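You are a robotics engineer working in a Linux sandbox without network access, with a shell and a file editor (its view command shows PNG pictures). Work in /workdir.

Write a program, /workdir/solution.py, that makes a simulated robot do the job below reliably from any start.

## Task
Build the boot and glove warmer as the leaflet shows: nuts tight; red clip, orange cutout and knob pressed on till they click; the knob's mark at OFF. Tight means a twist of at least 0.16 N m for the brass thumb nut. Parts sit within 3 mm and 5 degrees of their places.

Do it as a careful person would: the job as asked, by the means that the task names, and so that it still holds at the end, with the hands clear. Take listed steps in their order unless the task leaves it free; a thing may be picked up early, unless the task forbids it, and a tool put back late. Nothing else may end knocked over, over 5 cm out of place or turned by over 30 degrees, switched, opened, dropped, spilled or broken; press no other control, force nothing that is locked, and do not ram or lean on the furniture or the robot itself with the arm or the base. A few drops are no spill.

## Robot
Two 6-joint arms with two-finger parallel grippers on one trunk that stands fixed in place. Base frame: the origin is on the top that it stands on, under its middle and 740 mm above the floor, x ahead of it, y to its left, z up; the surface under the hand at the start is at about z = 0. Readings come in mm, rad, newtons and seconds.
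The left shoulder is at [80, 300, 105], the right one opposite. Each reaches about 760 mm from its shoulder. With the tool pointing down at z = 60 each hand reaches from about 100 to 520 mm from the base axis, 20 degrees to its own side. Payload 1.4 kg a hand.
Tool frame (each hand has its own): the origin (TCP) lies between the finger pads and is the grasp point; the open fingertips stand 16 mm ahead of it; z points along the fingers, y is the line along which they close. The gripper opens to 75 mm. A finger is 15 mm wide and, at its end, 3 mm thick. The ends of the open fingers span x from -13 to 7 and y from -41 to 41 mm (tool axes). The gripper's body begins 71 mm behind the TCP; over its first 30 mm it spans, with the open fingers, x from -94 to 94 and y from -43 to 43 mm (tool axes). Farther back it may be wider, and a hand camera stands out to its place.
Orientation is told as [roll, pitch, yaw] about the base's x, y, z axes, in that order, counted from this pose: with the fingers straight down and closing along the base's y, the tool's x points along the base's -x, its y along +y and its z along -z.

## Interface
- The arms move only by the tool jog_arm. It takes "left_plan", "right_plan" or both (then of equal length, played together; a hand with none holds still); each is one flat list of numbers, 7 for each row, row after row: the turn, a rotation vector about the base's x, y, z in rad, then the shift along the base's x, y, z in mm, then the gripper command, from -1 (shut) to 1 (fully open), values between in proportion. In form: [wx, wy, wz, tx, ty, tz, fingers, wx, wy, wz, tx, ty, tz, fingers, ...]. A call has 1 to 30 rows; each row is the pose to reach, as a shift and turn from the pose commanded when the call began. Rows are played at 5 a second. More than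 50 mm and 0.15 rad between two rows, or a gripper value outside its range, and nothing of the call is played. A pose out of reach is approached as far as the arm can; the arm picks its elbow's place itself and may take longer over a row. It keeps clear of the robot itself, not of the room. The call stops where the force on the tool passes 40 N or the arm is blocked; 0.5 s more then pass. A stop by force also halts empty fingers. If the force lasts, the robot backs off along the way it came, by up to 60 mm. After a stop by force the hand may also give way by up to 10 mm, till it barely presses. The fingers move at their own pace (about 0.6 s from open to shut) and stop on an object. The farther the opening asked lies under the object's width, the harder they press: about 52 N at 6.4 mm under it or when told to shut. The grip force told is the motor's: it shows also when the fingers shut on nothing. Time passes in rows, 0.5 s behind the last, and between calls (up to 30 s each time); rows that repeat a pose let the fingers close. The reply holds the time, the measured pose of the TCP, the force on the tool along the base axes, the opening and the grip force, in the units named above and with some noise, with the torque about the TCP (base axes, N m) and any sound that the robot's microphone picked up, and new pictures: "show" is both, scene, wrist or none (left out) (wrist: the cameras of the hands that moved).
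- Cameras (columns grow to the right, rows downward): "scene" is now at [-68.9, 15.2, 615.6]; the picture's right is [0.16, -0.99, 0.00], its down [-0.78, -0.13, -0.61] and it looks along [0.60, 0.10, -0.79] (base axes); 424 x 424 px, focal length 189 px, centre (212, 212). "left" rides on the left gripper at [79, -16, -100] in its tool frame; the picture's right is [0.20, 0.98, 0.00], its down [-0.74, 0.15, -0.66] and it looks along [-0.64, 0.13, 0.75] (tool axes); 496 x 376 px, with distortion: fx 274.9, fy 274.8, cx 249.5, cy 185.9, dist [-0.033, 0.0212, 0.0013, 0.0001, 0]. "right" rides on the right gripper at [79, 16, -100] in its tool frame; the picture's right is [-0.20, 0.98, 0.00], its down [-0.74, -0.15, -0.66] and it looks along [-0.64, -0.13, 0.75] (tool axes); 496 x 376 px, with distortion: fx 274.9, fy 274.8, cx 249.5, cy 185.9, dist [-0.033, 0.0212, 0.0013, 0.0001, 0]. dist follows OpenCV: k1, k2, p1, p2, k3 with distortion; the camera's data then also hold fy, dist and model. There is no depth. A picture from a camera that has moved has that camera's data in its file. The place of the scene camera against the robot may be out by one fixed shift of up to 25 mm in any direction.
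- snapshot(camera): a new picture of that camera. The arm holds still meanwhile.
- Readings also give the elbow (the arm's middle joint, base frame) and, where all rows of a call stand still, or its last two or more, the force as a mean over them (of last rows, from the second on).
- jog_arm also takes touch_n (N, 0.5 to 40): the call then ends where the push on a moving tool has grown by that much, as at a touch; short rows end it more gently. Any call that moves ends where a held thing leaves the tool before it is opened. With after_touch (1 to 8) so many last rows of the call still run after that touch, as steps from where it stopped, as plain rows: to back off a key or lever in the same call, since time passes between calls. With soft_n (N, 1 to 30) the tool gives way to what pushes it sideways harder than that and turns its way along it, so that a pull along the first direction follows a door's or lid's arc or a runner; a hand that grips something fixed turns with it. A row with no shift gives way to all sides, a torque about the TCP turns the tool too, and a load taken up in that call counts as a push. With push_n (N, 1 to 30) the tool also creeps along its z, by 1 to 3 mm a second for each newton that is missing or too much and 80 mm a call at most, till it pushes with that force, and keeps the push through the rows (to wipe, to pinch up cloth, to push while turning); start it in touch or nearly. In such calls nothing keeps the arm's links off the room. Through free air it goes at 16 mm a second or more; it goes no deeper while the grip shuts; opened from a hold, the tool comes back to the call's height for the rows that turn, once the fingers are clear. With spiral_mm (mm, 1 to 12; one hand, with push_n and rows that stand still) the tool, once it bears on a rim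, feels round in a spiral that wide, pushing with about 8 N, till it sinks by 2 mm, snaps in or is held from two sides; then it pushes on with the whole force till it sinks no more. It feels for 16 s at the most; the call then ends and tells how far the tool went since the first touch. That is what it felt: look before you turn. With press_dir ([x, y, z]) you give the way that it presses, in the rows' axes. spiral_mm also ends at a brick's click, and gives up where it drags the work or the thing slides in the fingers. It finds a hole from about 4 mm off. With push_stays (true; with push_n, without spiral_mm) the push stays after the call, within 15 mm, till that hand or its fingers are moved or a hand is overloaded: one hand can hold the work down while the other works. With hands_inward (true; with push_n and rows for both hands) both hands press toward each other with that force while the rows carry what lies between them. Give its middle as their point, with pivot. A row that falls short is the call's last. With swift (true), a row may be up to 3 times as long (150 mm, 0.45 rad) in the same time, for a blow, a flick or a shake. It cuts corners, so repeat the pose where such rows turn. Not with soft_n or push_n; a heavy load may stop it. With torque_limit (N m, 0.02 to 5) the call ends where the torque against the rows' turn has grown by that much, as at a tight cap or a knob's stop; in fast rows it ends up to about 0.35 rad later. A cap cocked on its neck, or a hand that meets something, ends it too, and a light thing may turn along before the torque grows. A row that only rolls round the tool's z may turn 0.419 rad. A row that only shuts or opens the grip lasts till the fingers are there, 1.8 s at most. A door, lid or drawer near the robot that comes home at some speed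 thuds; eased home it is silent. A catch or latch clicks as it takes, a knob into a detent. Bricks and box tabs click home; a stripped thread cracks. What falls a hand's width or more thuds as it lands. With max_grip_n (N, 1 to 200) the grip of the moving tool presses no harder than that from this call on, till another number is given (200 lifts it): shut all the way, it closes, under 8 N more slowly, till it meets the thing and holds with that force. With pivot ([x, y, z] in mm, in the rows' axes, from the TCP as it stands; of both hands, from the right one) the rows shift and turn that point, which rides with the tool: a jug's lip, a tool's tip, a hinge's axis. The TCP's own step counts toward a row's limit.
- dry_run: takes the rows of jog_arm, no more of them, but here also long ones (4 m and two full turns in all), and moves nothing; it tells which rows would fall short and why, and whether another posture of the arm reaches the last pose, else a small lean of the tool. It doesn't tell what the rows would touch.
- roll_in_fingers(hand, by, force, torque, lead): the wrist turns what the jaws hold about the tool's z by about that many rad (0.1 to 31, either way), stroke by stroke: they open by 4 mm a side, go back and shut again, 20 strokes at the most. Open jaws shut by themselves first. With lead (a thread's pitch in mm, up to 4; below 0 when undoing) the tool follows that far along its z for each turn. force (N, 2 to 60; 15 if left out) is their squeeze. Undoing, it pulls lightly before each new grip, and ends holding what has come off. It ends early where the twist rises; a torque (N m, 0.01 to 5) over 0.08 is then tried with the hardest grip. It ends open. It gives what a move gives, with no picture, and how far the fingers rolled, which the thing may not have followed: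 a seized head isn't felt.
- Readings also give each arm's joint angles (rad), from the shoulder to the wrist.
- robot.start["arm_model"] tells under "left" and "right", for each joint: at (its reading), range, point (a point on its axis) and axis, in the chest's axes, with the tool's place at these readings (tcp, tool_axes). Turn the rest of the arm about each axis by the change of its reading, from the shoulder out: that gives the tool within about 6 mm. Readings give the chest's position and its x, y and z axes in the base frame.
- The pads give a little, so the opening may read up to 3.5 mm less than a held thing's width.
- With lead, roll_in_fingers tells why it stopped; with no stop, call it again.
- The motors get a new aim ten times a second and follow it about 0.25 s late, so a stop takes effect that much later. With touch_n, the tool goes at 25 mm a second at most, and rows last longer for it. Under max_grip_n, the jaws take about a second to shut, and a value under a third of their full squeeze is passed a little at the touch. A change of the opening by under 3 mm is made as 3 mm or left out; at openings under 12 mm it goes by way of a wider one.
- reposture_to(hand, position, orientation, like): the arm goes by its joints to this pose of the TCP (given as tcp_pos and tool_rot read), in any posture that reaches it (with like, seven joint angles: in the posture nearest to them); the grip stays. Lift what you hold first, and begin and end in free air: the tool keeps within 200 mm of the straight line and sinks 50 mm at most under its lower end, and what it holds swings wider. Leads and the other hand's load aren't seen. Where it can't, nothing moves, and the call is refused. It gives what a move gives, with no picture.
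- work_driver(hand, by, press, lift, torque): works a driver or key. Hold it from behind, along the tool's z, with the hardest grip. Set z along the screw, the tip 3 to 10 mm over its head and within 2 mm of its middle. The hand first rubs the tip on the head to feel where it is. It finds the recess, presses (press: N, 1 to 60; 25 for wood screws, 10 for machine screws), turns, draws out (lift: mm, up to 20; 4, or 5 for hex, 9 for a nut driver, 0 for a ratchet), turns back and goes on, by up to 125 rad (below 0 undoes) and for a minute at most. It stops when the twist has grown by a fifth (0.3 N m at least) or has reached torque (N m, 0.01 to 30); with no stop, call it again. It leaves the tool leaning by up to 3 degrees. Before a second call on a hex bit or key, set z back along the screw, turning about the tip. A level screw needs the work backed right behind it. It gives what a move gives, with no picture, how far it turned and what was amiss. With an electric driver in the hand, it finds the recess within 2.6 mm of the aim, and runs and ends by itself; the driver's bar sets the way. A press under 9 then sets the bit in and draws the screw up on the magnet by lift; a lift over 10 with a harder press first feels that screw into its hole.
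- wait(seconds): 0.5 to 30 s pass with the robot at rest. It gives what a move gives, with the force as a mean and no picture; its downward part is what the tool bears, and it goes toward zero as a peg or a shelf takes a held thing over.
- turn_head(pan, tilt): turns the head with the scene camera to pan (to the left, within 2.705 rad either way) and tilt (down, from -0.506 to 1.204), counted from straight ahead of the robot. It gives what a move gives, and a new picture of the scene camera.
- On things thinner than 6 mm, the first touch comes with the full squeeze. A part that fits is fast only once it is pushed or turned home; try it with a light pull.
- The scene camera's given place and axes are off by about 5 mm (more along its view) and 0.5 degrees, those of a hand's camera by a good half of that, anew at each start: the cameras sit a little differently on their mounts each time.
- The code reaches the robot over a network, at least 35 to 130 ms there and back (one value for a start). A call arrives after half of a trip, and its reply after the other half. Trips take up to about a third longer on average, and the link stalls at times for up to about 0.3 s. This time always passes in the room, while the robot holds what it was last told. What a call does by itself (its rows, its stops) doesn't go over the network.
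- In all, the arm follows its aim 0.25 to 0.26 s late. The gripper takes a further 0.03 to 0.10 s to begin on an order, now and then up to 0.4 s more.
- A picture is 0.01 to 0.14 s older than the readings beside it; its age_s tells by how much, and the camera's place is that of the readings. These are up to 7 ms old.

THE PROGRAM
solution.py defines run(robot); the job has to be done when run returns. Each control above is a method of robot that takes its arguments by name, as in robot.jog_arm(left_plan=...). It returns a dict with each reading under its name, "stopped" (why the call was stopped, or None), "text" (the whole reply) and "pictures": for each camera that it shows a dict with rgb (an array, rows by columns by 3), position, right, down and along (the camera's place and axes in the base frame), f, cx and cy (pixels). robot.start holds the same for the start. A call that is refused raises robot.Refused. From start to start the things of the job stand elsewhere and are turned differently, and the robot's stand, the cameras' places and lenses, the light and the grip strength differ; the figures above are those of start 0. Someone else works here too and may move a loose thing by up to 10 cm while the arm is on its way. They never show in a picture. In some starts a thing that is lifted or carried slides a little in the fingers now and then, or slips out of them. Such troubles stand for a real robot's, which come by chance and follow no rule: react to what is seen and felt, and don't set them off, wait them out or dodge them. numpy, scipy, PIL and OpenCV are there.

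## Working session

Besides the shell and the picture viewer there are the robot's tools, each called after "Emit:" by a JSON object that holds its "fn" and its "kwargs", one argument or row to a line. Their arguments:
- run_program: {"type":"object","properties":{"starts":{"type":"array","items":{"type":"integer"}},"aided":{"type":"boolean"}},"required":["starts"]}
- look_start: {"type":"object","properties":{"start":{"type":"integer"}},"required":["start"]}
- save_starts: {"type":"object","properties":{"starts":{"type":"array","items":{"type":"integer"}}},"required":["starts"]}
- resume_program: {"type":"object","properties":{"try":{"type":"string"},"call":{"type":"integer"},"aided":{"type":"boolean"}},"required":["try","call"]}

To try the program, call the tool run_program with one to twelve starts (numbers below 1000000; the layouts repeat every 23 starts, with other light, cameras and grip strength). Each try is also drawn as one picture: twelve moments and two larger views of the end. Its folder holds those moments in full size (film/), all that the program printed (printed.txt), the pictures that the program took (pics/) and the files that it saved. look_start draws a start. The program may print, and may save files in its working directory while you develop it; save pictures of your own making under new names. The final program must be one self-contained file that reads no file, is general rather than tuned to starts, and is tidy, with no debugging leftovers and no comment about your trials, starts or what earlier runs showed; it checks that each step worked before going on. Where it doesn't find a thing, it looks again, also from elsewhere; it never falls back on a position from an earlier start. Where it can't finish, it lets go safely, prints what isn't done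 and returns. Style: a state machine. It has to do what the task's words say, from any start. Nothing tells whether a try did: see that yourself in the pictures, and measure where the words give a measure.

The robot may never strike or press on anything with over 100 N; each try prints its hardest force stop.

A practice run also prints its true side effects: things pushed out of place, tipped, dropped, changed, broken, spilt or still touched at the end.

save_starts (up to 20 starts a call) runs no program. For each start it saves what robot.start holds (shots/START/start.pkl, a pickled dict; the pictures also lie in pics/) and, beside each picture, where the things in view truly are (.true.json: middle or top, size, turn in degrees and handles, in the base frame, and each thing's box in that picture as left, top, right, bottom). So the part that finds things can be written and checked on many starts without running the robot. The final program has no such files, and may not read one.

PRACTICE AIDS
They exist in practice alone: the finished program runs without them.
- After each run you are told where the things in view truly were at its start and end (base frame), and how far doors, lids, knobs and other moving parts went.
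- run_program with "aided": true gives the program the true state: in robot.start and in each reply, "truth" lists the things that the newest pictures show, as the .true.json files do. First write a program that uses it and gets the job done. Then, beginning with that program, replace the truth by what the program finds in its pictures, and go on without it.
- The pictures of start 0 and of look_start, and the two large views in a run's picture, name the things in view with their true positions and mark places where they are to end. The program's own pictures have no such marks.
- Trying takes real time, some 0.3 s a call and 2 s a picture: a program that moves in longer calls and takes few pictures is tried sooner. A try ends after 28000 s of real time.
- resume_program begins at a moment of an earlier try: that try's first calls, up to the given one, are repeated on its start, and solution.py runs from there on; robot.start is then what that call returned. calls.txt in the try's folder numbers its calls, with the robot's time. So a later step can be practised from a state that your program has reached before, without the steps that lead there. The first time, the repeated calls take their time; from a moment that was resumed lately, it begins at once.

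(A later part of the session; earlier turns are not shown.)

```bash
cd /workdir && cat src/j_hands.py
```

```text
# ---------------------------------------------------------------- what the hands' cameras tell

def unlike(A, B, kind):
    """How much two poses of a part differ: mm at its middle, or degrees / 1.5."""
    return max(norm(kind.middle_of(A) - kind.middle_of(B)), np.degrees(norm(gap(A, B)[:3])) / 1.5)


class Missing(Setback):
    """A part isn't where it was expected."""

    def __init__(self, part):
        super().__init__(f"the {part.kind.name} isn't where it was")
        self.part = part


class Eyes:
    """Measures loose parts, held parts and seats in single pictures of a hand's camera."""

    def __init__(self, rig):
        self.rig, self.bench = rig, rig.bench

    def locate(self, view, part):
        """Notes where a loose part is."""
        things = self.bench.standing([part]) + [(TRUNK, self.rig.cal.base())]
        T = Finder([view], things, self.bench.ground(), self.rig.rng).near(part.kind, part.T)
        if T is not None:
            part.T = T
        elif view.shows(carry(part.T, part.kind.solid.dots[0]), things).mean() > 0.45:
            raise Missing(part)

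    def inspect(self, view, arm):
        """Notes how the held part sits in the fingers. The farther it seems to have slid, the more edges must agree."""
        def fitted(start, info):
            outward = np.kron(np.eye(2), axes(view.tool))
            return fit_edges([view], solid, start, outward @ info @ outward.T, things)

        kind = arm.part.kind
        if arm.emptied:
            raise Setback(f"the {kind.name} has slipped out")
        (hold, info), solid, things = arm.belief, [(kind.solid, HERE)], self.bench.standing()
        fit = fitted(view.tool @ hold, info)
        dbg('  hold', round(fit.even, 2), fit.count, deg(gap(hold, inv(view.tool) @ fit.T)))  #DEV
        across, to_pads = unit(np.cross(Y, at(inv(view.tool_in_camera)))), lever(-at(hold))
        for most, spread, gain in ((0, 1, 0.1), (40, 4, 0.06 + 0.7 / np.sqrt(fit.count + 1))):
            turns = about(Y, rad(np.arange(-most, most + 1, 2.5)))
            slides = pose(np.outer(np.arange(-16, 16.1, 0.8), across), turns[:, None]).reshape(-1, 4, 4)
            doubt = to_pads.T @ certainty((1, spread, 1), (3, 1, 3)) @ to_pads
            starts = best_starts(view, solid, fit.T, view.tool @ slides @ hold, things)
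            slid = max((fitted(start, doubt) for start in starts), key=lambda fit: fit.even, default=fit)
            won = (slid.even - fit.even) * min(slid.count, fit.count)
            if slid.even > max(fit.even + gain, 0.45) and won > 2 + 0.7 * min(unlike(fit.T, slid.T, kind), 12):
                dbg('  slid', round(slid.even, 2), slid.count, deg(gap(hold, inv(view.tool) @ slid.T)))  #DEV
                fit, arm.belief = slid, (inv(view.tool) @ slid.T, doubt)
        arm.part.T = with_mark([view], kind, fit.T)
        arm.hold = inv(view.tool) @ arm.part.T
        arm.belief = arm.belief[0] @ inv(fit.T) @ arm.part.T, arm.belief[1]

    def case_in(self, view, near, others):
        """The pose in which a view shows the case, fitted best near a point. Follows the case if it has slid."""
        def fitted(start, turns, shifts):
            return fit_edges([view], group, start, to_near.T @ certainty(turns, shifts) @ to_near, others)

        bench, to_near = self.bench, lever(near - at(self.bench.case))
        group = [(CASE, HERE)] + [(DECK.solid, part.step.seat) for part in bench.fitted if part.kind is DECK]
        others = [thing for thing in others if thing[0] not in (CASE, *dict(group))]
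        fit = fitted(bench.case, 0.4, 1.5)
        for moves in (planar_moves(20, 2, np.arange(-8, 8.1, 1)), planar_moves(108, 4, np.arange(-12, 13, 2))):
            if (fit.support < 0.55 or bench.jostled) and fit.count > 80:
                starts = best_starts(view, group, bench.case, nudged(bench.case, moves), others, 5)
                found = max((fitted(start, (0.4, 0.4, 2), (4, 4, 1.5)) for start in starts),
                            key=lambda fit: fit.support, default=fit)
                fit = found if found.support > max(fit.support + 0.1, 0.55) and found.count > 80 else fit
        slid = norm(gap(bench.case, fit.T)[2:5] * [100, 1, 1])
        dbg('  case', round(fit.support, 2), fit.count, deg(gap(bench.case, fit.T)), 'sight', round(view.sighting.support, 2), view.sighting.count)  #DEV
        if slid > 2 and fit.support > 0.55 and fit.count > 150:
            bench.move_case(fit.T)
        return fit.T

    def seat_in(self, view, step, part):
        """The pose in which a view shows the seat of a step's part."""
        bench, riding = self.bench, [(part.kind.solid, part.T)]
        frame = self.case_in(view, at(bench.seat(step)), bench.standing([part]) + riding)
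        under = bench.carrier(step)
        if under:
            info = certainty(0.1, (0.5, 0.5, 0.1)) if step.onto is DECK else certainty((1.5, 1.5, 0.1), 0.3)
            fit = fit_edges([view], [(under.kind.solid, HERE)], frame @ inv(bench.case) @ under.T, info,
                            bench.standing([part, under]) + riding)
            dbg('  under', round(fit.support, 2), fit.count, deg(gap(frame @ under.step.seat, fit.T)))  #DEV
            under.T = bench.case @ inv(frame) @ fit.T
            frame = fit.T @ inv(under.step.seat)
        return frame @ step.seat

    def seating(self, view, part, step):
        """How a part sits on its seat: the nudge from the seat to the part, and how surely the view shows that."""
        seat, others = self.seat_in(view, step, part), self.bench.standing([part])
        solid, raised = [(part.kind.solid, HERE)], shifted(seat, np.outer(np.arange(-2, step.depth + 3, 0.5), Z))
        starts = [shifted(seat, np.clip(at(part.T) - at(seat), 0, step.depth) * Z),
                  *best_starts(view, solid, seat, raised, others, 2)]
        fits = [fit_edges([view], solid, start, certainty((1.5, 1.5, 2), (0.4, 0.4, 2)), others) for start in starts]
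        fit = max(fits, key=lambda fit: fit.even + 0.1 * (fit is fits[0]))
        T = with_mark([view], part.kind, fit.T)
        dbg('  seating', round(fit.support, 2), fit.count, deg(gap(seat, T)))  #DEV
        return gap(seat, T), fit.support * fit.count / (fit.count + 10)

    def finds_seated(self, views, part, step, least):
        """Tells whether a view shows a part in a step's seat at least this surely, and notes how it sits if so."""
        miss, sure = max((self.seating(view, part, step) for view in views), key=lambda s: s[1], default=(None, 0))
        if sure >= least:
            part.T = part.kind.likest(nudged(self.bench.seat(step), miss), part.T)
        return sure >= least


# ---------------------------------------------------------------- handling a part

def between_pads(kind, hold, grasp):
    """The pose that a part takes when the pads close on it."""
    if kind.round:
        rot = aligning(axes(hold) @ Z, unit(axes(hold) @ Z * [1, 0, 1]))
    else:
        rot = aligning(axes(hold) @ axes(grasp) @ Y, Y)
    return pose(rot @ at(hold) * [1, 0, 1], rot @ axes(hold))


class Hands:
    """Picks parts up, sets them down and fits them, checking by sight and feel."""

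    def __init__(self, rig):
        self.rig, self.bench, self.eyes = rig, rig.bench, Eyes(rig)

    def approach(self, plan):
        """Brings the hand behind its grasp and looks at the part from there."""
        rig, arm = self.rig, plan.arm
        opening = plan.source.opening(plan.width, plan.spare)
        rig.resync(arm)
        rig.grip(arm, min(arm.asked, opening))
        rig.travel(arm, arm.joints(backed(plan.source.T @ plan.grasp, BACK)))
        rig.grip(arm, opening)
        plan.part.T, view = plan.source.T, rig.look(arm)
        if not (plan.half_done and self.eyes.finds_seated([view], plan.part, plan.target.step, 0.45)):
            self.eyes.locate(view, plan.part)

    def grasp(self, plan):
        rig, arm, part = self.rig, plan.arm, plan.part
        tool = part.T @ plan.grasp
        rig.glide(arm, backed(tool, 0.7 * BACK), tool)
        rig.trim(arm, tool)
        rig.grip(arm, 0)
        dbg('  closed', arm.opening, plan.width, deg(gap(tool, arm.tool)))  #DEV
        if abs(arm.opening + 1.5 - plan.width) > 4:
            raise Setback(f"the grasp on the {part.kind.name} failed")
        arm.part, arm.width = part, plan.width
        arm.hold = between_pads(part.kind, inv(arm.tool) @ part.T, plan.grasp)
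        to_pads = lever(-at(arm.hold))
        arm.belief = arm.hold, to_pads.T @ certainty((1, 2, 1), (1.0, 1.0, 0.8)) @ to_pads

    def lift(self, arm):
        self.rig.glide(arm, shifted(arm.tool, LIFT * Z))
        self.eyes.inspect(self.rig.look(arm), arm)

    @staticmethod
    def check_hold(plan, most):
        if unlike(inv(plan.grasp), plan.arm.hold, plan.part.kind) > most:
            raise Setback(f"the {plan.part.kind.name} has slid in the fingers")

    def bring(self, plan):
        """Carries the held part over its target."""
        arm = plan.arm
        goal = arm.joints(shifted(plan.target.T @ inv(arm.hold), plan.target.lift * Z))
        if leeway(goal) < 0:
            raise Setback(f"the {plan.part.kind.name} is held awkwardly")
        self.rig.travel(arm, goal, 32)

    def let_go(self, plan):
        rig, arm, part = self.rig, plan.arm, plan.part
        rig.jog(arm, arm.q[None])
        part.T, arm.part = arm.tool @ arm.hold, None
        rig.grip(arm, plan.target.opening(arm.width, plan.spare))
        rig.glide(arm, backed(arm.tool, plan.target.back))

    def set_down(self, plan):
        rig, arm, part = self.rig, plan.arm, plan.part
        self.eyes.inspect(rig.look(arm), arm)
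        self.check_hold(plan, 5)
        tool = shifted(plan.target.T @ inv(arm.hold), -2 * Z)
        rig.glide(arm, shifted(tool, 15 * Z), tool, pace=10)
        dbg('  down', deg(gap(arm.tool, tool)))  #DEV
        self.let_go(plan)
        part.T = BARE.laid(part.kind, axes(plan.target.T), part.middle)
        self.eyes.locate(rig.look(arm), part)

    def sighted_seat(self, plan, touching=False):
        """Looks at the held part and its seat. Gives the seat where the arm's readings have it.

        A part that touches the seat's rim tells its height, which one picture leaves in doubt.
        """
        arm, step = plan.arm, plan.target.step
        view = self.rig.look(arm, learn=not touching)
        plan.part.T = view.tool @ arm.hold
        seat = step.kind.likest(self.eyes.seat_in(view, step, plan.part), plan.target.T)
        if touching:
            (hold, info), up = arm.belief, np.r_[0, 0, 0, axes(view.tool)[2]]
            info = info + np.outer(up, up) / 0.5 ** 2
            too_high = at(view.tool @ hold)[2] - at(seat)[2] - step.depth
            arm.belief = nudged(hold, np.linalg.solve(info, -up * too_high / 0.5 ** 2)), info
        self.eyes.inspect(view, arm)
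        return arm.tool @ inv(view.tool) @ seat

    @staticmethod
    def bearing(arm, seat, height, force):
        """The joints' aim that holds the part this high over its seat and pushes it down with this force."""
        T = shifted(seat, height * Z)
        q = arm.joints(T @ inv(arm.hold))
        return q + arm.bias + arm.giving(q, -force * Z, at(T))

    @staticmethod
    def height(arm, seat):
        return at(arm.tool @ arm.hold)[2] - at(seat)[2]

    def lower(self, arm, seat, force):
        """Lets the held part slide down as far as it goes under a light push."""
        for _ in range(12):
            before = self.height(arm, seat)
            rows = [self.bearing(arm, seat, max(before - drop, 0), force) for drop in (2, 4, 6, 8, 8, 8)]
            self.rig.shove(arm, rows + shaking(np.r_[np.full(5, 0.024), 0]))
            dbg('  lower', deg(gap(seat, arm.tool @ arm.hold)), arm.force)  #DEV
            if not 1.5 < self.height(arm, seat) < before - 1:
                break

    def seek(self, arm, seat, step):
        """Shakes the held part down onto its seat's rim. Tells whether it has gone in."""
        light = 8 if step.snug else 3
        heights, forces = [3, 2, 1, 0, -0.5] + 8 * [-1], 6 * [0] + [0.5, 1, 1.5, 2, 3, light, light]
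        rows = [self.bearing(arm, seat, step.depth + height, force) for height, force in zip(heights, forces)]
        self.rig.shove(arm, rows + shaking(np.r_[np.full(12, 0.024), 0]))
        dbg('  seek', deg(gap(seat, arm.tool @ arm.hold)), arm.force)  #DEV
        if self.height(arm, seat) < step.depth - 2:
            self.lower(arm, seat, light - 1)
        return self.rig.clicked or self.height(arm, seat) < step.caught

    def enter(self, plan):
        """Finds the way into the seat, in a spiral if need be. Gives the seat where the arm's readings have it."""
        def hover():
            return shifted(seat, aside + (step.depth + 4) * Z) @ inv(arm.hold)

        rig, arm, step = self.rig, plan.arm, plan.target.step
        seat, rig.heard = self.sighted_seat(plan), ""
        self.check_hold(plan, 8)
        rig.glide(arm, shifted(seat, (step.depth + 5) * Z) @ inv(arm.hold))
        for attempt in range(14):
            aside = 0.45 * np.sqrt(max(0, attempt - 2)) * about(Z, 2.4 * attempt) @ X
            rig.settle(arm, hover())
            if attempt % 4 == 0:
                seat = self.sighted_seat(plan)
                if unlike(hover() @ arm.hold, arm.tool @ arm.hold, step.kind) > 2.5:
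                    rig.settle(arm, hover())
            dbg('  hover', deg(gap(seat, arm.tool @ arm.hold)), aside)  #DEV
            if self.seek(arm, shifted(seat, aside), step):
                return seat
            if attempt < 2:
                seat = self.sighted_seat(plan, touching=True)
                dbg('  touching', deg(gap(seat, arm.tool @ arm.hold)))  #DEV
        raise Setback(f"the {step.kind.name} didn't find its seat")

    def press(self, arm, seat, step):
        """Pushes the held part home, harder and harder, and eases off again."""
        rig, force = self.rig, 8 if step.snug else 4
        for _ in range(24):
            before = self.height(arm, seat)
            if rig.clicked or arm.emptied or (force > 20 and before < 1 - 0.1 * force and not step.clicks):
                break
            rows = np.linspace(arm.aim, self.bearing(arm, seat, max(0, before - 1), force), 3)[1:]
            rig.shove(arm, np.vstack([rows, rows[-1] + shaking(np.r_[np.full(3, 0.02), 0])]))
            dbg('  push', force, deg(gap(seat, arm.tool @ arm.hold)), arm.force, sounds(rig.heard))  #DEV
            force += 4 * (self.height(arm, seat) > before - 1.5)
            if force > 1.3 * step.push:
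                break
        rows = np.linspace(arm.aim, self.bearing(arm, seat, max(0, self.height(arm, seat)), 0), 5)[1:]
        rig.shove(arm, rows + shaking(np.array([0, 0.02, 0.015, 0])))
        dbg('  eased', deg(gap(seat, arm.tool @ arm.hold)), arm.force)  #DEV

    def fit(self, plan, seat, wary):
        """Presses the held part into its seat, lets go and checks how it sits. Gives the nudge from its seat to it.

        A click is proof enough; else both feel and sight must speak against the part, or, if wary, sight alone.
        """
        arm, part, step = plan.arm, plan.part, plan.target.step
        under = self.bench.carrier(step)
        on_pipe = under is not None and under.step.snug
        if on_pipe:
            seat = self.bench.seat(under.step) @ inv(under.T) @ seat
        if part.kind is not DECK or self.height(arm, seat) > 1.5:
            self.press(arm, seat, step)
        if step.clicks and not self.rig.clicked:
            raise Setback(f"the {part.kind.name} didn't click")
        felt = self.height(arm, seat)
        if on_pipe:
            self.rig.trim(arm, shifted(arm.tool, (at(seat) - at(arm.tool @ arm.hold)) * [1, 1, 0]))
        self.let_go(plan)
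        miss, sure = self.eyes.seating(self.rig.look(arm), part, step)
        unseen, high = sure < 0.37, miss[5] > step.home
        doubted = felt > step.home - 0.5 and (unseen or high) or wary and (unseen or miss[5] > step.home + 2)
        if doubted and not step.clicks:
            part.T = part.kind.likest(shifted(self.bench.seat(step), max(0, felt if unseen else miss[5]) * Z), part.T)
            raise Setback(f"the {part.kind.name} doesn't sit right")
        part.T, part.step = shifted(self.bench.seat(step), miss[5] * Z * (part.kind is NUT)), step
        return miss

    def withdraw(self, arm):
        """Gets a hand clear of what it is near. Gives the part that it has lost, if any."""
        rig, lost = self.rig, arm.part if arm.emptied else None
        if arm.adrift:
            rig.resync(arm)
        if lost:
            lost.T, arm.part = arm.tool @ arm.hold, None
        if not arm.part and not arm.asked:
            rig.grip(arm, min(WIDEST, arm.opening + 10))
        things = self.bench.obstacles(arm, [lost]) + [(BERTH, rig.cal.base())]
        ways = [-BACK * axes(arm.tool) @ Z, 45 * Z, 40 * Z + 30 * unit((at(arm.tool) - arm.root) * [1, 1, 0])]
        for way in ways[bool(arm.part):] if arm.room(arm.q[None], things, 12) < 12 else ():
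            with suppress(Stop):
                rig.glide(arm, shifted(arm.tool, way))
                break
        return lost


# ---------------------------------------------------------------- turning a fitted part

def astride(part, angle, lean):
    """Tool poses that hold the nut or the knob from above, leaning about the line along which the fingers close."""
    return backed(pose(at(part.T) + 10.5 * Z, about(Z, angle) @ about(Y, lean) @ DOWN), 10.5)


class Turning:
    """A grasp on the nut or the knob, with the arm and the lean that can turn it farthest."""
    OPENING, SQUEEZE, LEAD = 44.0, 15.0, 1.25

    def __init__(self, rig, part):
        self.rig, self.part, self.eyes = rig, part, Eyes(rig)
        angles, things, choices = rad(np.arange(-360, 361, 3.0)), rig.bench.obstacles(without=[part]), []
        for arm, lean in itertools.product(rig.arms, rad([0, -6, 6, -12, 12])):
            tools = astride(part, angles, lean)
            q = arm.joints(np.array([tools, backed(tools, 28)]))
            free = leeway(q).min(0) > 0.08
            free[free] = arm.room(q[0, free], things, 5, self.OPENING) > 1.5
            for first, last in np.flatnonzero(np.diff(np.r_[0, free, 0])).reshape(-1, 2):
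                worth = angles[last - 1] - angles[first] - norm(arm.root - part.middle) / 200 - 4 * abs(lean)
                choices.append((worth, arm, lean, angles[first], angles[last - 1]))
        if not choices:
            raise Setback(f"no hand can turn the {part.kind.name}")
        _, self.arm, self.lean, self.low, self.high = max(choices, key=lambda choice: choice[0])
        self.middle = (self.low + self.high) / 2

    def tool(self, angle):
        return astride(self.part, angle, self.lean)

    def sight(self):
        """Looks at the part. Gives the nudge from its seat to where it is."""
        arm, part = self.arm, self.part
        view = self.rig.look(arm, learn=False)
        miss, sure = self.eyes.seating(view, part, part.step)
        if sure < 0.31:
            raise Missing(part)
        part.T = shifted(self.rig.bench.seat(part.step), miss[5] * Z)
        return miss

    def reach(self, angle):
        """Brings the open fingers round the part."""
        self.rig.grip(self.arm, self.OPENING)
        self.rig.travel(self.arm, self.arm.joints(backed(self.tool(angle), 28)))
        self.sight()
        self.rig.glide(self.arm, self.tool(angle))

    def stroke(self, angle, lead=0.0):
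        """Grips the part and turns it by an angle, unless it stops before. Tells whether it went all the way."""
        rig, arm = self.rig, self.arm
        rig.grip(arm, 0, self.SQUEEZE)
        if abs(arm.opening + 1.5 - self.part.kind.size[0]) > 4:
            raise Setback(f"the grasp on the {self.part.kind.name} failed")
        axis, turns = pose(at(self.part.T)), np.linspace(0, angle, int(abs(angle) / 0.12) + 2)[1:]
        path = axis @ pose(np.outer(turns * lead / (2 * np.pi), Z), about(Z, turns)) @ inv(axis) @ arm.tool_at(arm.q)
        try:
            for q in np.array_split(arm.joints(path), len(path) // 20 + 1):
                rig.follow(arm, q, arm.giving(np.vstack([q, q[-1]]), -3 * Z, at(axis)), torque_limit=0.2)
        except Stop:
            rig.resync(arm)
            return False
        return True

    def bears(self, twist):
        """Twists the gripped nut with the wrist's own springiness. Tells whether it comes to stand under that."""
        rig, arm = self.rig, self.arm
        rig.jog(arm, arm.aim[None], max_grip_n=200)
        for _ in range(5):
            before, rates = arm.q, jacobian(arm.hand, arm.q)[2]
            aim = before + arm.giving(before, -3 * Z, at(self.part.T)) - rates * 1000 * twist / STIFFNESS
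            if leeway(aim) < 0:
                break
            rig.jog(arm, [aim] * 3)
            dbg('  twist', (arm.q - before) * 1000, arm.moment, sounds(rig.heard[-1500:]))  #DEV
            if before[5] - arm.q[5] < 0.004:
                return True
        return False

    def swing_back(self):
        self.rig.grip(self.arm, self.OPENING)
        angle = self.middle + wrap(heading(axes(self.arm.tool) @ DOWN @ X) - self.middle)
        angles = np.linspace(angle, self.high, int(abs(self.high - angle) / 0.27) + 2)[1:]
        self.rig.follow(self.arm, self.arm.joints(self.tool(angles)), swift=True)

    def leave(self):
        self.rig.jog(self.arm, self.arm.q[None])
        self.rig.grip(self.arm, self.OPENING)
        self.rig.glide(self.arm, backed(self.arm.tool, 30))

    def tighten(self):
        """Runs the nut down its stud, stroke by stroke, and twists it tight."""
        self.reach(self.high)
        for _ in range(int(60 / (self.high - self.low + 0.1)) + 1):
            ran = self.stroke(self.low + 0.05 - self.high, self.LEAD)
            if at(self.part.T)[2] < DECK_TOP + (0.3 if ran else 2.5) and self.bears(0.45):
                self.leave()
                self.sight()
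                return
            self.swing_back()
            self.sight()
        raise Setback("the nut doesn't come tight")

    def zero(self):
        """Turns the knob till its mark is at OFF. Tells whether it has got there."""
        for _ in range(5):
            self.reach(self.middle)
            off = self.sight()[2]
            self.stroke(np.clip(-off - 0.02 * np.sign(off), self.low - self.middle, self.high - self.middle))
            self.leave()
            if abs(self.sight()[2]) < rad(2.5):
                return True
        return False
```

```bash
cd /workdir && cat src/h_rig.py src/g_plan.py
```

```text
# ---------------------------------------------------------------- driving the robot

class Setback(Exception):
    """Something didn't go as planned; the state machine looks again and decides anew."""


class Stop(Setback):
    """The robot ended a move early."""


SHAKE = np.array([0.7, 1, -1, 1, 1, 1])
FRICTION = np.array([5, 10, 10, 10, 9, 9]) * 1e-3


def shaking(amplitudes):
    """Offsets of the joints' aim that change sign from row to row and so break the joints' friction."""
    return np.outer(amplitudes * (-1) ** np.arange(len(amplitudes)), SHAKE)


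class Rig:
    """The robot's calls, in joint angles and in the board's frame."""

    def __init__(self, robot):
        self.robot, self.rng = robot, np.random.default_rng(0)
        self.arms = [Arm(hand, robot.start) for hand in HANDS]
        self.cal = self.bench = None
        self.heard = ""

    def anchor(self, board):
        """Sets up the board's frame from its rough pose in the base frame."""
        self.cal = Calibration({arm.hand: arm.mount for arm in self.arms}, board)
        self.bench = Bench(self.cal, self.arms)
        for arm in self.arms:
            arm.cal = self.cal

    @property
    def clicked(self):
        return "snap" in self.heard or "click" in self.heard

    def take(self, reply):
        for arm in self.arms:
            arm.read(reply)
        self.heard += reply["text"]
        return reply

    def jog(self, arm, rows, **options):
        """Plays rows of joint angles, with more rows put in where two lie too far apart."""
        rows = list(np.clip(rows, JOINT_MIN - 0.03, JOINT_MAX + 0.03))
        longest = np.array([0.148, 49.0]) * (3 if options.get("swift") else 1)
        while rows:
            steps = gap(forward(arm.hand, arm.aim), forward(arm.hand, np.array(rows[:30])))
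            count = np.argmax(np.r_[norm(steps[:, :3]) > 2.6, True][1:]) + 1
            strides = norm(np.diff(steps[:count], axis=0, prepend=np.zeros((1, 6))).reshape(-1, 2, 3))
            if (strides > longest).any():
                k = (strides > longest).any(1).argmax()
                rows.insert(k, (rows[k] + (rows[k - 1] if k else arm.aim)) / 2)
                continue
            plan = np.c_[steps[:count], np.full(count, 2 * arm.asked / WIDEST - 1)]
            reply = self.take(self.robot.jog_arm(**{f"{arm.hand}_plan": plan.ravel().tolist()}, **options))
            trace(arm, np.array(rows[:count]), options)  #DEV
            arm.aim, rows = rows[count - 1], rows[count:]
            if reply["stopped"] or "out of reach" in reply["text"]:
                dbg('STOP', remarks(reply), arm.aim, arm.q)  #DEV
                if not reply["stopped"]:
                    arm.barred.append(arm.q)
                arm.aim, arm.adrift = arm.q, True
                raise Stop(f"the {arm.hand} arm was stopped: {reply['stopped'] or 'out of reach'}")

    def shove(self, arm, rows):
        """Plays rows that bear on something, where a stop by force is no mishap."""
        try:
            self.jog(arm, rows)
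        except Stop:
            self.resync(arm)

    def resync(self, arm):
        """Makes the commanded pose known again, which a stop or a call of the robot's own leaves in doubt."""
        tool = forward(arm.hand, arm.aim)
        turned = Rotation.from_matrix(axes(tool) @ DOWN).as_euler("xyz")
        with suppress(self.robot.Refused):
            reply = self.robot.reposture_to(hand=arm.hand, position=at(tool).tolist(), orientation=turned.tolist(),
                                            like=arm.posture)
            arm.adrift = bool(self.take(reply)["stopped"])
            dbg('  resync', deg(gap(tool, forward(arm.hand, arm.q))), remarks(self.robot.last)[1:])  #DEV

    @staticmethod
    def paced(arm, path, pace):
        """Rows along a finely sampled path that start and end gently, about pace mm apart at the fastest."""
        steps = gap(forward(arm.hand, path[:-1]), forward(arm.hand, path[1:]))
        way = np.r_[0, np.cumsum(np.maximum(norm(steps[:, 3:]) / pace, norm(steps[:, :3]) / min(0.13, pace / 250)))]
        count = int(np.ceil(way[-1] + min(1.0, way[-1])))
        speeds = np.minimum(1, 0.5 + np.minimum(np.arange(count), np.arange(count)[::-1]))
        marks = way[-1] * np.cumsum(speeds) / max(speeds.sum(), 1e-9)
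        return np.array([np.interp(marks, way, column) for column in path.T]).T if count else path[-1:]

    def travel(self, arm, goal, pace=42.0):
        """Goes through free air to these joint angles."""
        if arm.adrift:
            self.resync(arm)
        things = self.bench.obstacles(arm)
        if arm.room(np.array([arm.aim, goal]), self.bench.unseen, 1).min() > 0:
            things += self.bench.unseen
        route = Router(arm, things, self.rng).route(arm.aim, goal)
        if route is None:
            raise Setback(f"no free way for the {arm.hand} arm")
        legs = zip([arm.aim] + route, route)
        self.jog(arm, np.vstack([self.paced(arm, np.linspace(a, b, 30), pace) for a, b in legs] + [goal]))

    def rise(self, arm):
        """Lifts a hand from its start, high above all that may stand on the table."""
        start = forward(arm.hand, arm.aim)
        outward = unit((at(start) - base_of(arm.hand)) * [1, 1, 0])
        first = np.r_[np.cross(outward, Z) * rad(20), 85 * Z - 10 * outward]
        second = np.r_[np.cross(outward, Z) * rad(30), (235 - at(start)[2]) * Z - 70 * outward]
        path = nudged(start, np.vstack([np.linspace(0 * first, first, 12), np.linspace(first, second, 12)]))
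        self.resync(arm)
        self.jog(arm, self.paced(arm, inverse(arm.hand, path), 30))

    def park(self, arm):
        rest = np.array([0.6 * SIDE[arm.hand], -0.6, 1.6, 1.4, 0, 0])
        if np.abs(arm.aim - rest).max() > 0.05:
            self.travel(arm, rest)

    def make_room(self, arm):
        """Parks the other arm."""
        self.park(self.arms[1 - self.arms.index(arm)])

    def grip(self, arm, opening, force=200):
        if abs(opening - arm.asked) > 1:
            arm.asked = opening
            self.jog(arm, arm.aim[None], max_grip_n=force)

    def glide(self, arm, *tools, pace=14.0):
        """Goes straight from one pose of the tool to the next, as far as the joints allow."""
        tools = [arm.tool_at(arm.q), *tools]
        path = arm.joints(np.concatenate([nudged(a, np.linspace(0, 1, 20)[:, None] * gap(a, b))
                                          for a, b in zip(tools, tools[1:])]))
        reached = np.r_[leeway(path) > min(0, leeway(path[0]) - 0.005), False].argmin()
        self.follow(arm, self.paced(arm, path[:max(2, reached)], pace))

    def trim(self, arm, tool):
        """Makes up for what the joints have fallen short of a pose of the tool."""
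        for _ in range(2):
            if norm(at(tool) - at(arm.tool)) > 1.2:
                miss, lag = arm.joints(tool) - arm.joints(arm.tool), arm.aim - arm.q
                turning = (miss * arm.drift < 0) & (np.abs(miss) > 0.002)
                lag = np.where(turning, arm.bias + 0.8 * FRICTION * np.sign(miss), lag)
                self.jog(arm, [arm.q + np.clip(miss + lag, -0.03, 0.03)] * 2)
            dbg('  trim', deg(gap(arm.tool, tool)))  #DEV

    def follow(self, arm, rows, extra=0.0, **options):
        """Plays rows, aiming ahead by what friction holds each joint back."""
        if arm.adrift:
            self.resync(arm)
        rows = np.vstack([rows, rows[-1]])
        before = np.vstack([[arm.q] * 3, rows])[:len(rows)]
        self.jog(arm, rows + FRICTION * np.tanh((rows - before) / 0.004) + arm.bias + extra, **options)

    def settle(self, arm, tool):
        """Shakes the arm to rest at a nearby pose of the tool."""
        goal = arm.joints(tool)
        self.jog(arm, goal + arm.bias + shaking(np.r_[np.linspace(0.03, 0.005, 12), 0]))
        arm.drift = np.zeros(6)
        arm.bias = np.clip(arm.bias + 0.3 * (goal - arm.q), -0.02, 0.02)

    def look(self, arm, learn=True):
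        """Takes a picture with a hand's camera and learns from the fixtures in it. Gives the view, truly placed."""
        picture = self.robot.snapshot(camera=arm.hand)["pictures"][arm.hand]
        tool = arm.tool
        view = View(picture, tool @ self.cal.mount(arm.hand), arm.hand, arm.q, arm.drift, tool, arm.opening)
        others = [(part.kind.solid, tool @ arm.hold if part is arm.part else part.T) for part in self.bench.parts]
        view.sighting = fit = self.cal.sight(view, [(CASE, self.bench.case), (BOARD, HERE)], others)
        if fit.support > 0.5 and fit.count > (200 if self.cal.slack(view) > 4 else 40) and not self.bench.jostled:
            if learn:
                self.cal.learn(view, fit)
            view.camera = fit.T if fit.count > 200 else self.cal.camera(arm.hand, arm.q, arm.drift)
        keep(view, self)  #DEV
        return view


# ---------------------------------------------------------------- choosing where to look from

def viewpoints(arm, rng, count):
    """Random joint angles at which the hand is well over the table and its camera looks down."""
    q = rng.uniform([-1.7, -0.9, 0.6, -0.6, -0.7, -1.95], [1.7, 1.0, 2.4, 1.48, 0.7, 1.95], (4 * count, 6))
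    tool = forward(arm.hand, q)
    q = q[(tool[:, 2, 3] > 90) & (tool[:, 2, 3] < 380) & (tool[:, 2, 2] < -0.45)][:count]
    ahead = at(forward(arm.hand, q)) - base_of(arm.hand)
    return q[(ahead[:, 0] > 20) & (norm(ahead[:, :2]) > 130)]


def sight_quality(arm, q, points, blockers=()):
    """How well each point shows from each set of joint angles, from 0 to 1."""
    cameras = arm.cal.camera(arm.hand, q)
    local = carry(inv(cameras), points)
    pixels = arm.lens.project(local)
    spots = np.clip(pixels, 0, arm.lens.size - 1).astype(int) // 2
    seen = arm.lens.framed(pixels, 12) & arm.lens.open_to_view[spots[..., 1], spots[..., 0]]
    sight = at(cameras)[:, None] - points + 1e-7
    for solid, T in blockers:
        rays, starts = sight[seen] @ axes(T), np.broadcast_to(carry(inv(T), points), sight.shape)[seen]
        seen[seen] = ~np.any([piece.entry(starts, rays, 1.0) < 1 for piece in solid.bulk], 0)
    distance = norm(sight)
    return seen * np.clip((750 - distance) / 400, 0, 1) * np.clip(sight[..., 2] / distance / 0.35 - 1, 0, 1)


# ---------------------------------------------------------------- choosing grasps and where to change them

BACK = 40.0
LIFT = 30.0
BARE = Ground([(BOARD, HERE)])


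def backed(tool, distance):
    return tool @ pose((0, 0, -distance))


@dataclass(eq=False)
class Spot:
    """A pose for a part: where it lies, where it may be set down to be taken anew, or its seat."""
    T: np.ndarray
    step: Step = None
    toll: float = 0.0

    @property
    def lift(self):
        return self.step.depth + 20 if self.step else LIFT

    @property
    def back(self):
        return 0.75 * BACK if self.step else BACK

    def opening(self, width, spare):
        return min(WIDEST, width + (7 if self.step else spare))


@dataclass
class Plan:
    """The next transfer of a part: the tool's pose on the part, and the part's poses at its start and end."""
    cost: float
    part: Part
    arm: Arm
    grasp: np.ndarray
    width: float
    spare: float
    source: Spot
    target: Spot

    @property
    def half_done(self):
        """Whether the part is in the seat that it is meant for already."""
        miss = gap(self.part.kind.likest(self.target.T, self.part.T), self.part.T)
        step = self.target.step
        return step is not None and norm(miss[:3]) < rad(7) and norm(miss[3:5]) < 4 and miss[5] < step.depth - 2


class Planner:
    """Finds the cheapest chain of transfers that takes a part to its seat."""
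    TRANSFER = 2.5

    def __init__(self, bench, part, setbacks=0, least=0.8, spare=13, without=()):
        """Least is the room that the hand needs, and spare how much wider than the part it opens.

        After setbacks chance has a say, so that other grasps come up.
        """
        self.bench, self.part, self.kind, self.least, self.spare = bench, part, part.kind, least, spare
        self.grasps, self.widths, self.prices = self.kind.grasps
        self.prices = self.prices + np.random.default_rng(setbacks).random(len(self.prices)) * min(setbacks // 2, 3)
        self.things = bench.obstacles(without=[part, *without])
        self.holder = next((arm for arm in bench.arms if arm.part is part), None)
        if self.holder:
            self.grasps = np.concatenate([[self.kind.alike @ inv(self.holder.hold)], self.grasps])
            self.widths, self.prices = np.r_[self.holder.width, self.widths], np.r_[1.0, self.prices]
        self.spots, self.costs, self.checked, held = [], [], [], None
        if self.holder:
            held = np.full((2, *self.grasps.shape[:2]), np.inf, np.float32)
            held[bench.arms.index(self.holder), 0, 0] = 0
        self.add(Spot(part.T), held)

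    def add(self, spot, costs=None):
        self.spots.append(spot)
        self.costs.append(np.array([self.reach(arm, spot) for arm in self.bench.arms]) if costs is None else costs)
        self.checked.append(np.full(self.costs[-1].shape, costs is not None))

    def reach(self, arm, spot):
        """What each grasp costs at a spot as far as the joints go."""
        tools = spot.T @ self.grasps
        costs = np.full(tools.shape[:2], np.inf, np.float32)
        usable = (tools[..., 2, 2] < 0.1) & (tools[..., 2, 3] + 79 * tools[..., 2, 0] - 100 * tools[..., 2, 2] > 25)
        usable[usable] = leeway(inverse(arm.hand, inv(arm.cal.footing(arm.hand)) @ tools[usable])) > 0
        if usable.any():
            tools = tools[usable]
            q = arm.joints(np.array([tools, backed(tools, spot.back), shifted(tools, spot.lift * Z)]))
            room, slant = leeway(q).min(0), 1 + tools[:, 2, 2]
            cost = 1.5 * slant + 0.4 * np.abs(tools[:, 2, 1]) + 0.05 * np.abs(q[0, :, 4:]).sum(1)
            cost += (norm(at(tools)[:, :2] - arm.root[:2]) / 550) ** 4 + 1.5 * np.exp(-room / 0.04)
            for barred in arm.barred:
                cost += 6 * np.exp(-(norm((q - barred) * JOINT_REACH).min(0) / 100) ** 2)
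            if spot.step:
                giving = arm.giving(q[0], -spot.step.push * Z, at(spot.T))
                room = np.minimum(room, leeway(q[0] + giving) + 0.03)
                cost += 1.5 * slant + 4 * norm(giving[:, 3:])
            costs[usable] = np.where(room > 0.035, cost, np.inf)
        return costs

    def check(self, k, side, partner):
        """Adds the costs of tight room and poor sight to the most promising grasps of one arm at a spot."""
        spot, arm, costs = self.spots[k], self.bench.arms[side], self.costs[k][side]
        rank = np.where(self.checked[k][side], np.inf, costs + partner[:, None])
        best = np.argsort(rank, None)[:min(120, np.isfinite(rank).sum())]
        families, copies = np.unravel_index(best, rank.shape)
        for width in np.unique(self.widths[families]):
            which = families[self.widths[families] == width], copies[self.widths[families] == width]
            tools = spot.T @ self.grasps[which]
            room, berth = np.full(len(tools), 12.0), np.zeros(len(tools))
            wide = spot.opening(width, self.spare)
            for opening, back, lift, spare in ((wide, 0, 0, 0), (width, 0, 0, 0), (wide, 0.3, 0, 0), (wide, 0.6, 0, 0),
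                                               (wide, 1, 0, 2), (width, 0, 0.5, 0), (width, 0, 1, 2)):
                alive = room > self.least
                if alive.any():
                    q = arm.joints(shifted(backed(tools[alive], back * spot.back), lift * spot.lift * Z))
                    balls = arm.balls(q, opening)
                    room[alive] = np.minimum(room[alive], clearance(*balls, self.things, 12) - spare)
                    berth[alive] = np.minimum(berth[alive], clearance(*balls, [(BERTH, arm.cal.base())], 1))
            extra = 1.5 * np.exp(-room / 3) - berth / 3 + (6 if spot.step else 2) * self.hidden(arm, spot, tools)
            costs[which] += np.where((room > self.least) & ((berth == 0) | (k == 0)), extra, np.inf)
            self.checked[k][side][which] = True

    def hidden(self, arm, spot, tools):
        """For each grasp, how badly the camera sees the part as it is sought or over its seat, from 0 to 1."""
        raised, back = (spot.step.depth * Z, 0) if spot.step else (0, BACK)
        cameras, middle = backed(tools, back) @ arm.cal.mount(arm.hand), self.kind.middle_of(spot.T)
        sight = middle + raised + np.linspace(0.1, 0.9, 24)[:, None] * (at(cameras) - middle)[:, None]
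        framed = arm.lens.framed(arm.lens.project(carry(inv(cameras), [at(spot.T)])[:, 0]))
        return np.maximum(clearance(sight, np.zeros(24), self.things, 1) < 0, 0.3 * ~framed * bool(spot.step))

    def search(self, goals):
        """The first transfer of the cheapest chain from the first spot to one of the goals, or None."""
        def links(k):
            return (best + best[k] + self.prices).min((1, 2)) + self.TRANSFER + (tolls + tolls[k]) / 2

        best, tolls = np.array([costs.min(2) for costs in self.costs]), np.array([spot.toll for spot in self.spots])
        lengths = np.array([links(k) for k in range(len(best))])
        while True:
            total, after, _ = dijkstra(np.where(np.isfinite(lengths), lengths, 0), indices=goals, min_only=True,
                                       return_predecessors=True)
            if after[0] < 0:
                return None
            legs, k = [], 0
            while k not in goals:
                both = best[k] + best[after[k]] + self.prices
                legs.append((k, after[k], *np.unravel_index(both.argmin(), both.shape)))
                k = after[k]
            open_ends = [(k, other, side) for a, b, side, family in legs for k, other in ((a, b), (b, a))
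                         if not self.checked[k][side, family, self.costs[k][side, family].argmin()]]
            if not open_ends:
                break
            for k, other, side in open_ends:
                self.check(k, side, best[other, side] + self.prices)
                best[k] = self.costs[k].min(2)
                lengths[k] = lengths[:, k] = links(k)
        a, b, side, family = legs[0]
        ends = [Spot(self.spots[k].T @ self.kind.alike[self.costs[k][side, family].argmin()], self.spots[k].step)
                for k in (a, b)]
        return Plan(total[0], self.part, self.bench.arms[side], self.grasps[family, 0], self.widths[family], self.spare,
                    *ends)

    def free_places(self, count, away):
        """Flat, free places at least this far from the part: some that suit each arm and some that suit both."""
        radius = norm(self.kind.size[:2]) / 2 if self.kind.rests == (UPRIGHT,) else self.kind.size.max() / 2
        grid = np.array(list(itertools.product(range(-280, 281, 15), range(-525, 526, 15), [0.0])))
        ground = BARE.under(grid[:, None] + (radius + 8) * np.array([X, Y, -X, -Y, X + Y, -X - Y]))
        flat = (np.ptp(ground, axis=1) == 0) & on_table(grid + 100 * (X + Y)) & on_table(grid - 100 * (X + Y))
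        grid = grid[flat & (norm((grid - self.part.middle)[:, :2]) >= away)]
        grid[:, 2] = BARE.under(grid)
        others = [(solid, T) for solid, T in self.things if solid is not BOARD]
        room = np.min([solid.distance(carry(inv(T), grid + 12 * Z)) for solid, T in others], 0) - radius
        strain = np.array([np.abs(norm(grid[:, :2] - arm.root[:2]) - 270) / 150 for arm in self.bench.arms]) ** 2
        places = []
        for worth in (*strain, strain.max(0)):
            worth = np.where(room > 14, worth + 2 * np.exp(-room / 30) + norm(grid - self.part.middle) / 800, np.inf)
            for _ in range(count):
                if np.isfinite(worth.min(initial=np.inf)):
                    places.append(grid[worth.argmin()])
                    worth[norm(grid - places[-1]) < 60] = np.inf
        return places

    def add_stages(self, rests, count, away=0):
        for place, rest in itertools.product(self.free_places(count, away), rests):
            upright = abs(rest[2, 2]) > 0.9
            alike = len(self.kind.alike)
            yaws = [0] if upright and alike >= 24 else range(0, 180 if alike in (4, 48) else 360, 30)
            toll = (0 if upright else 1.5 if self.kind.round else 0.3) + norm(place - self.part.middle) / 1500
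            for yaw in yaws:
                self.add(Spot(BARE.laid(self.kind, about(Z, rad(yaw)) @ rest, place), toll=toll))

    def to_seat(self, step):
        """The next transfer on the way to a step's seat, or None."""
        self.add(Spot(self.bench.seat(step), step))
        plan = self.search([1])
        for rests, count, enough in (((UPRIGHT,), 2, 6), (self.kind.rests, 2, 16), (self.kind.rests[:2], 5, np.inf)):
            if plan is None or plan.cost > enough:
                self.add_stages(rests, count)
                plan = self.search([1])
        return plan

    def aside(self, away):
        """A transfer to a free place at least this far off, or None."""
        self.add_stages(self.kind.rests[:2], 3, away)
        return self.search(range(1, len(self.spots))) if len(self.spots) > 1 else None
```

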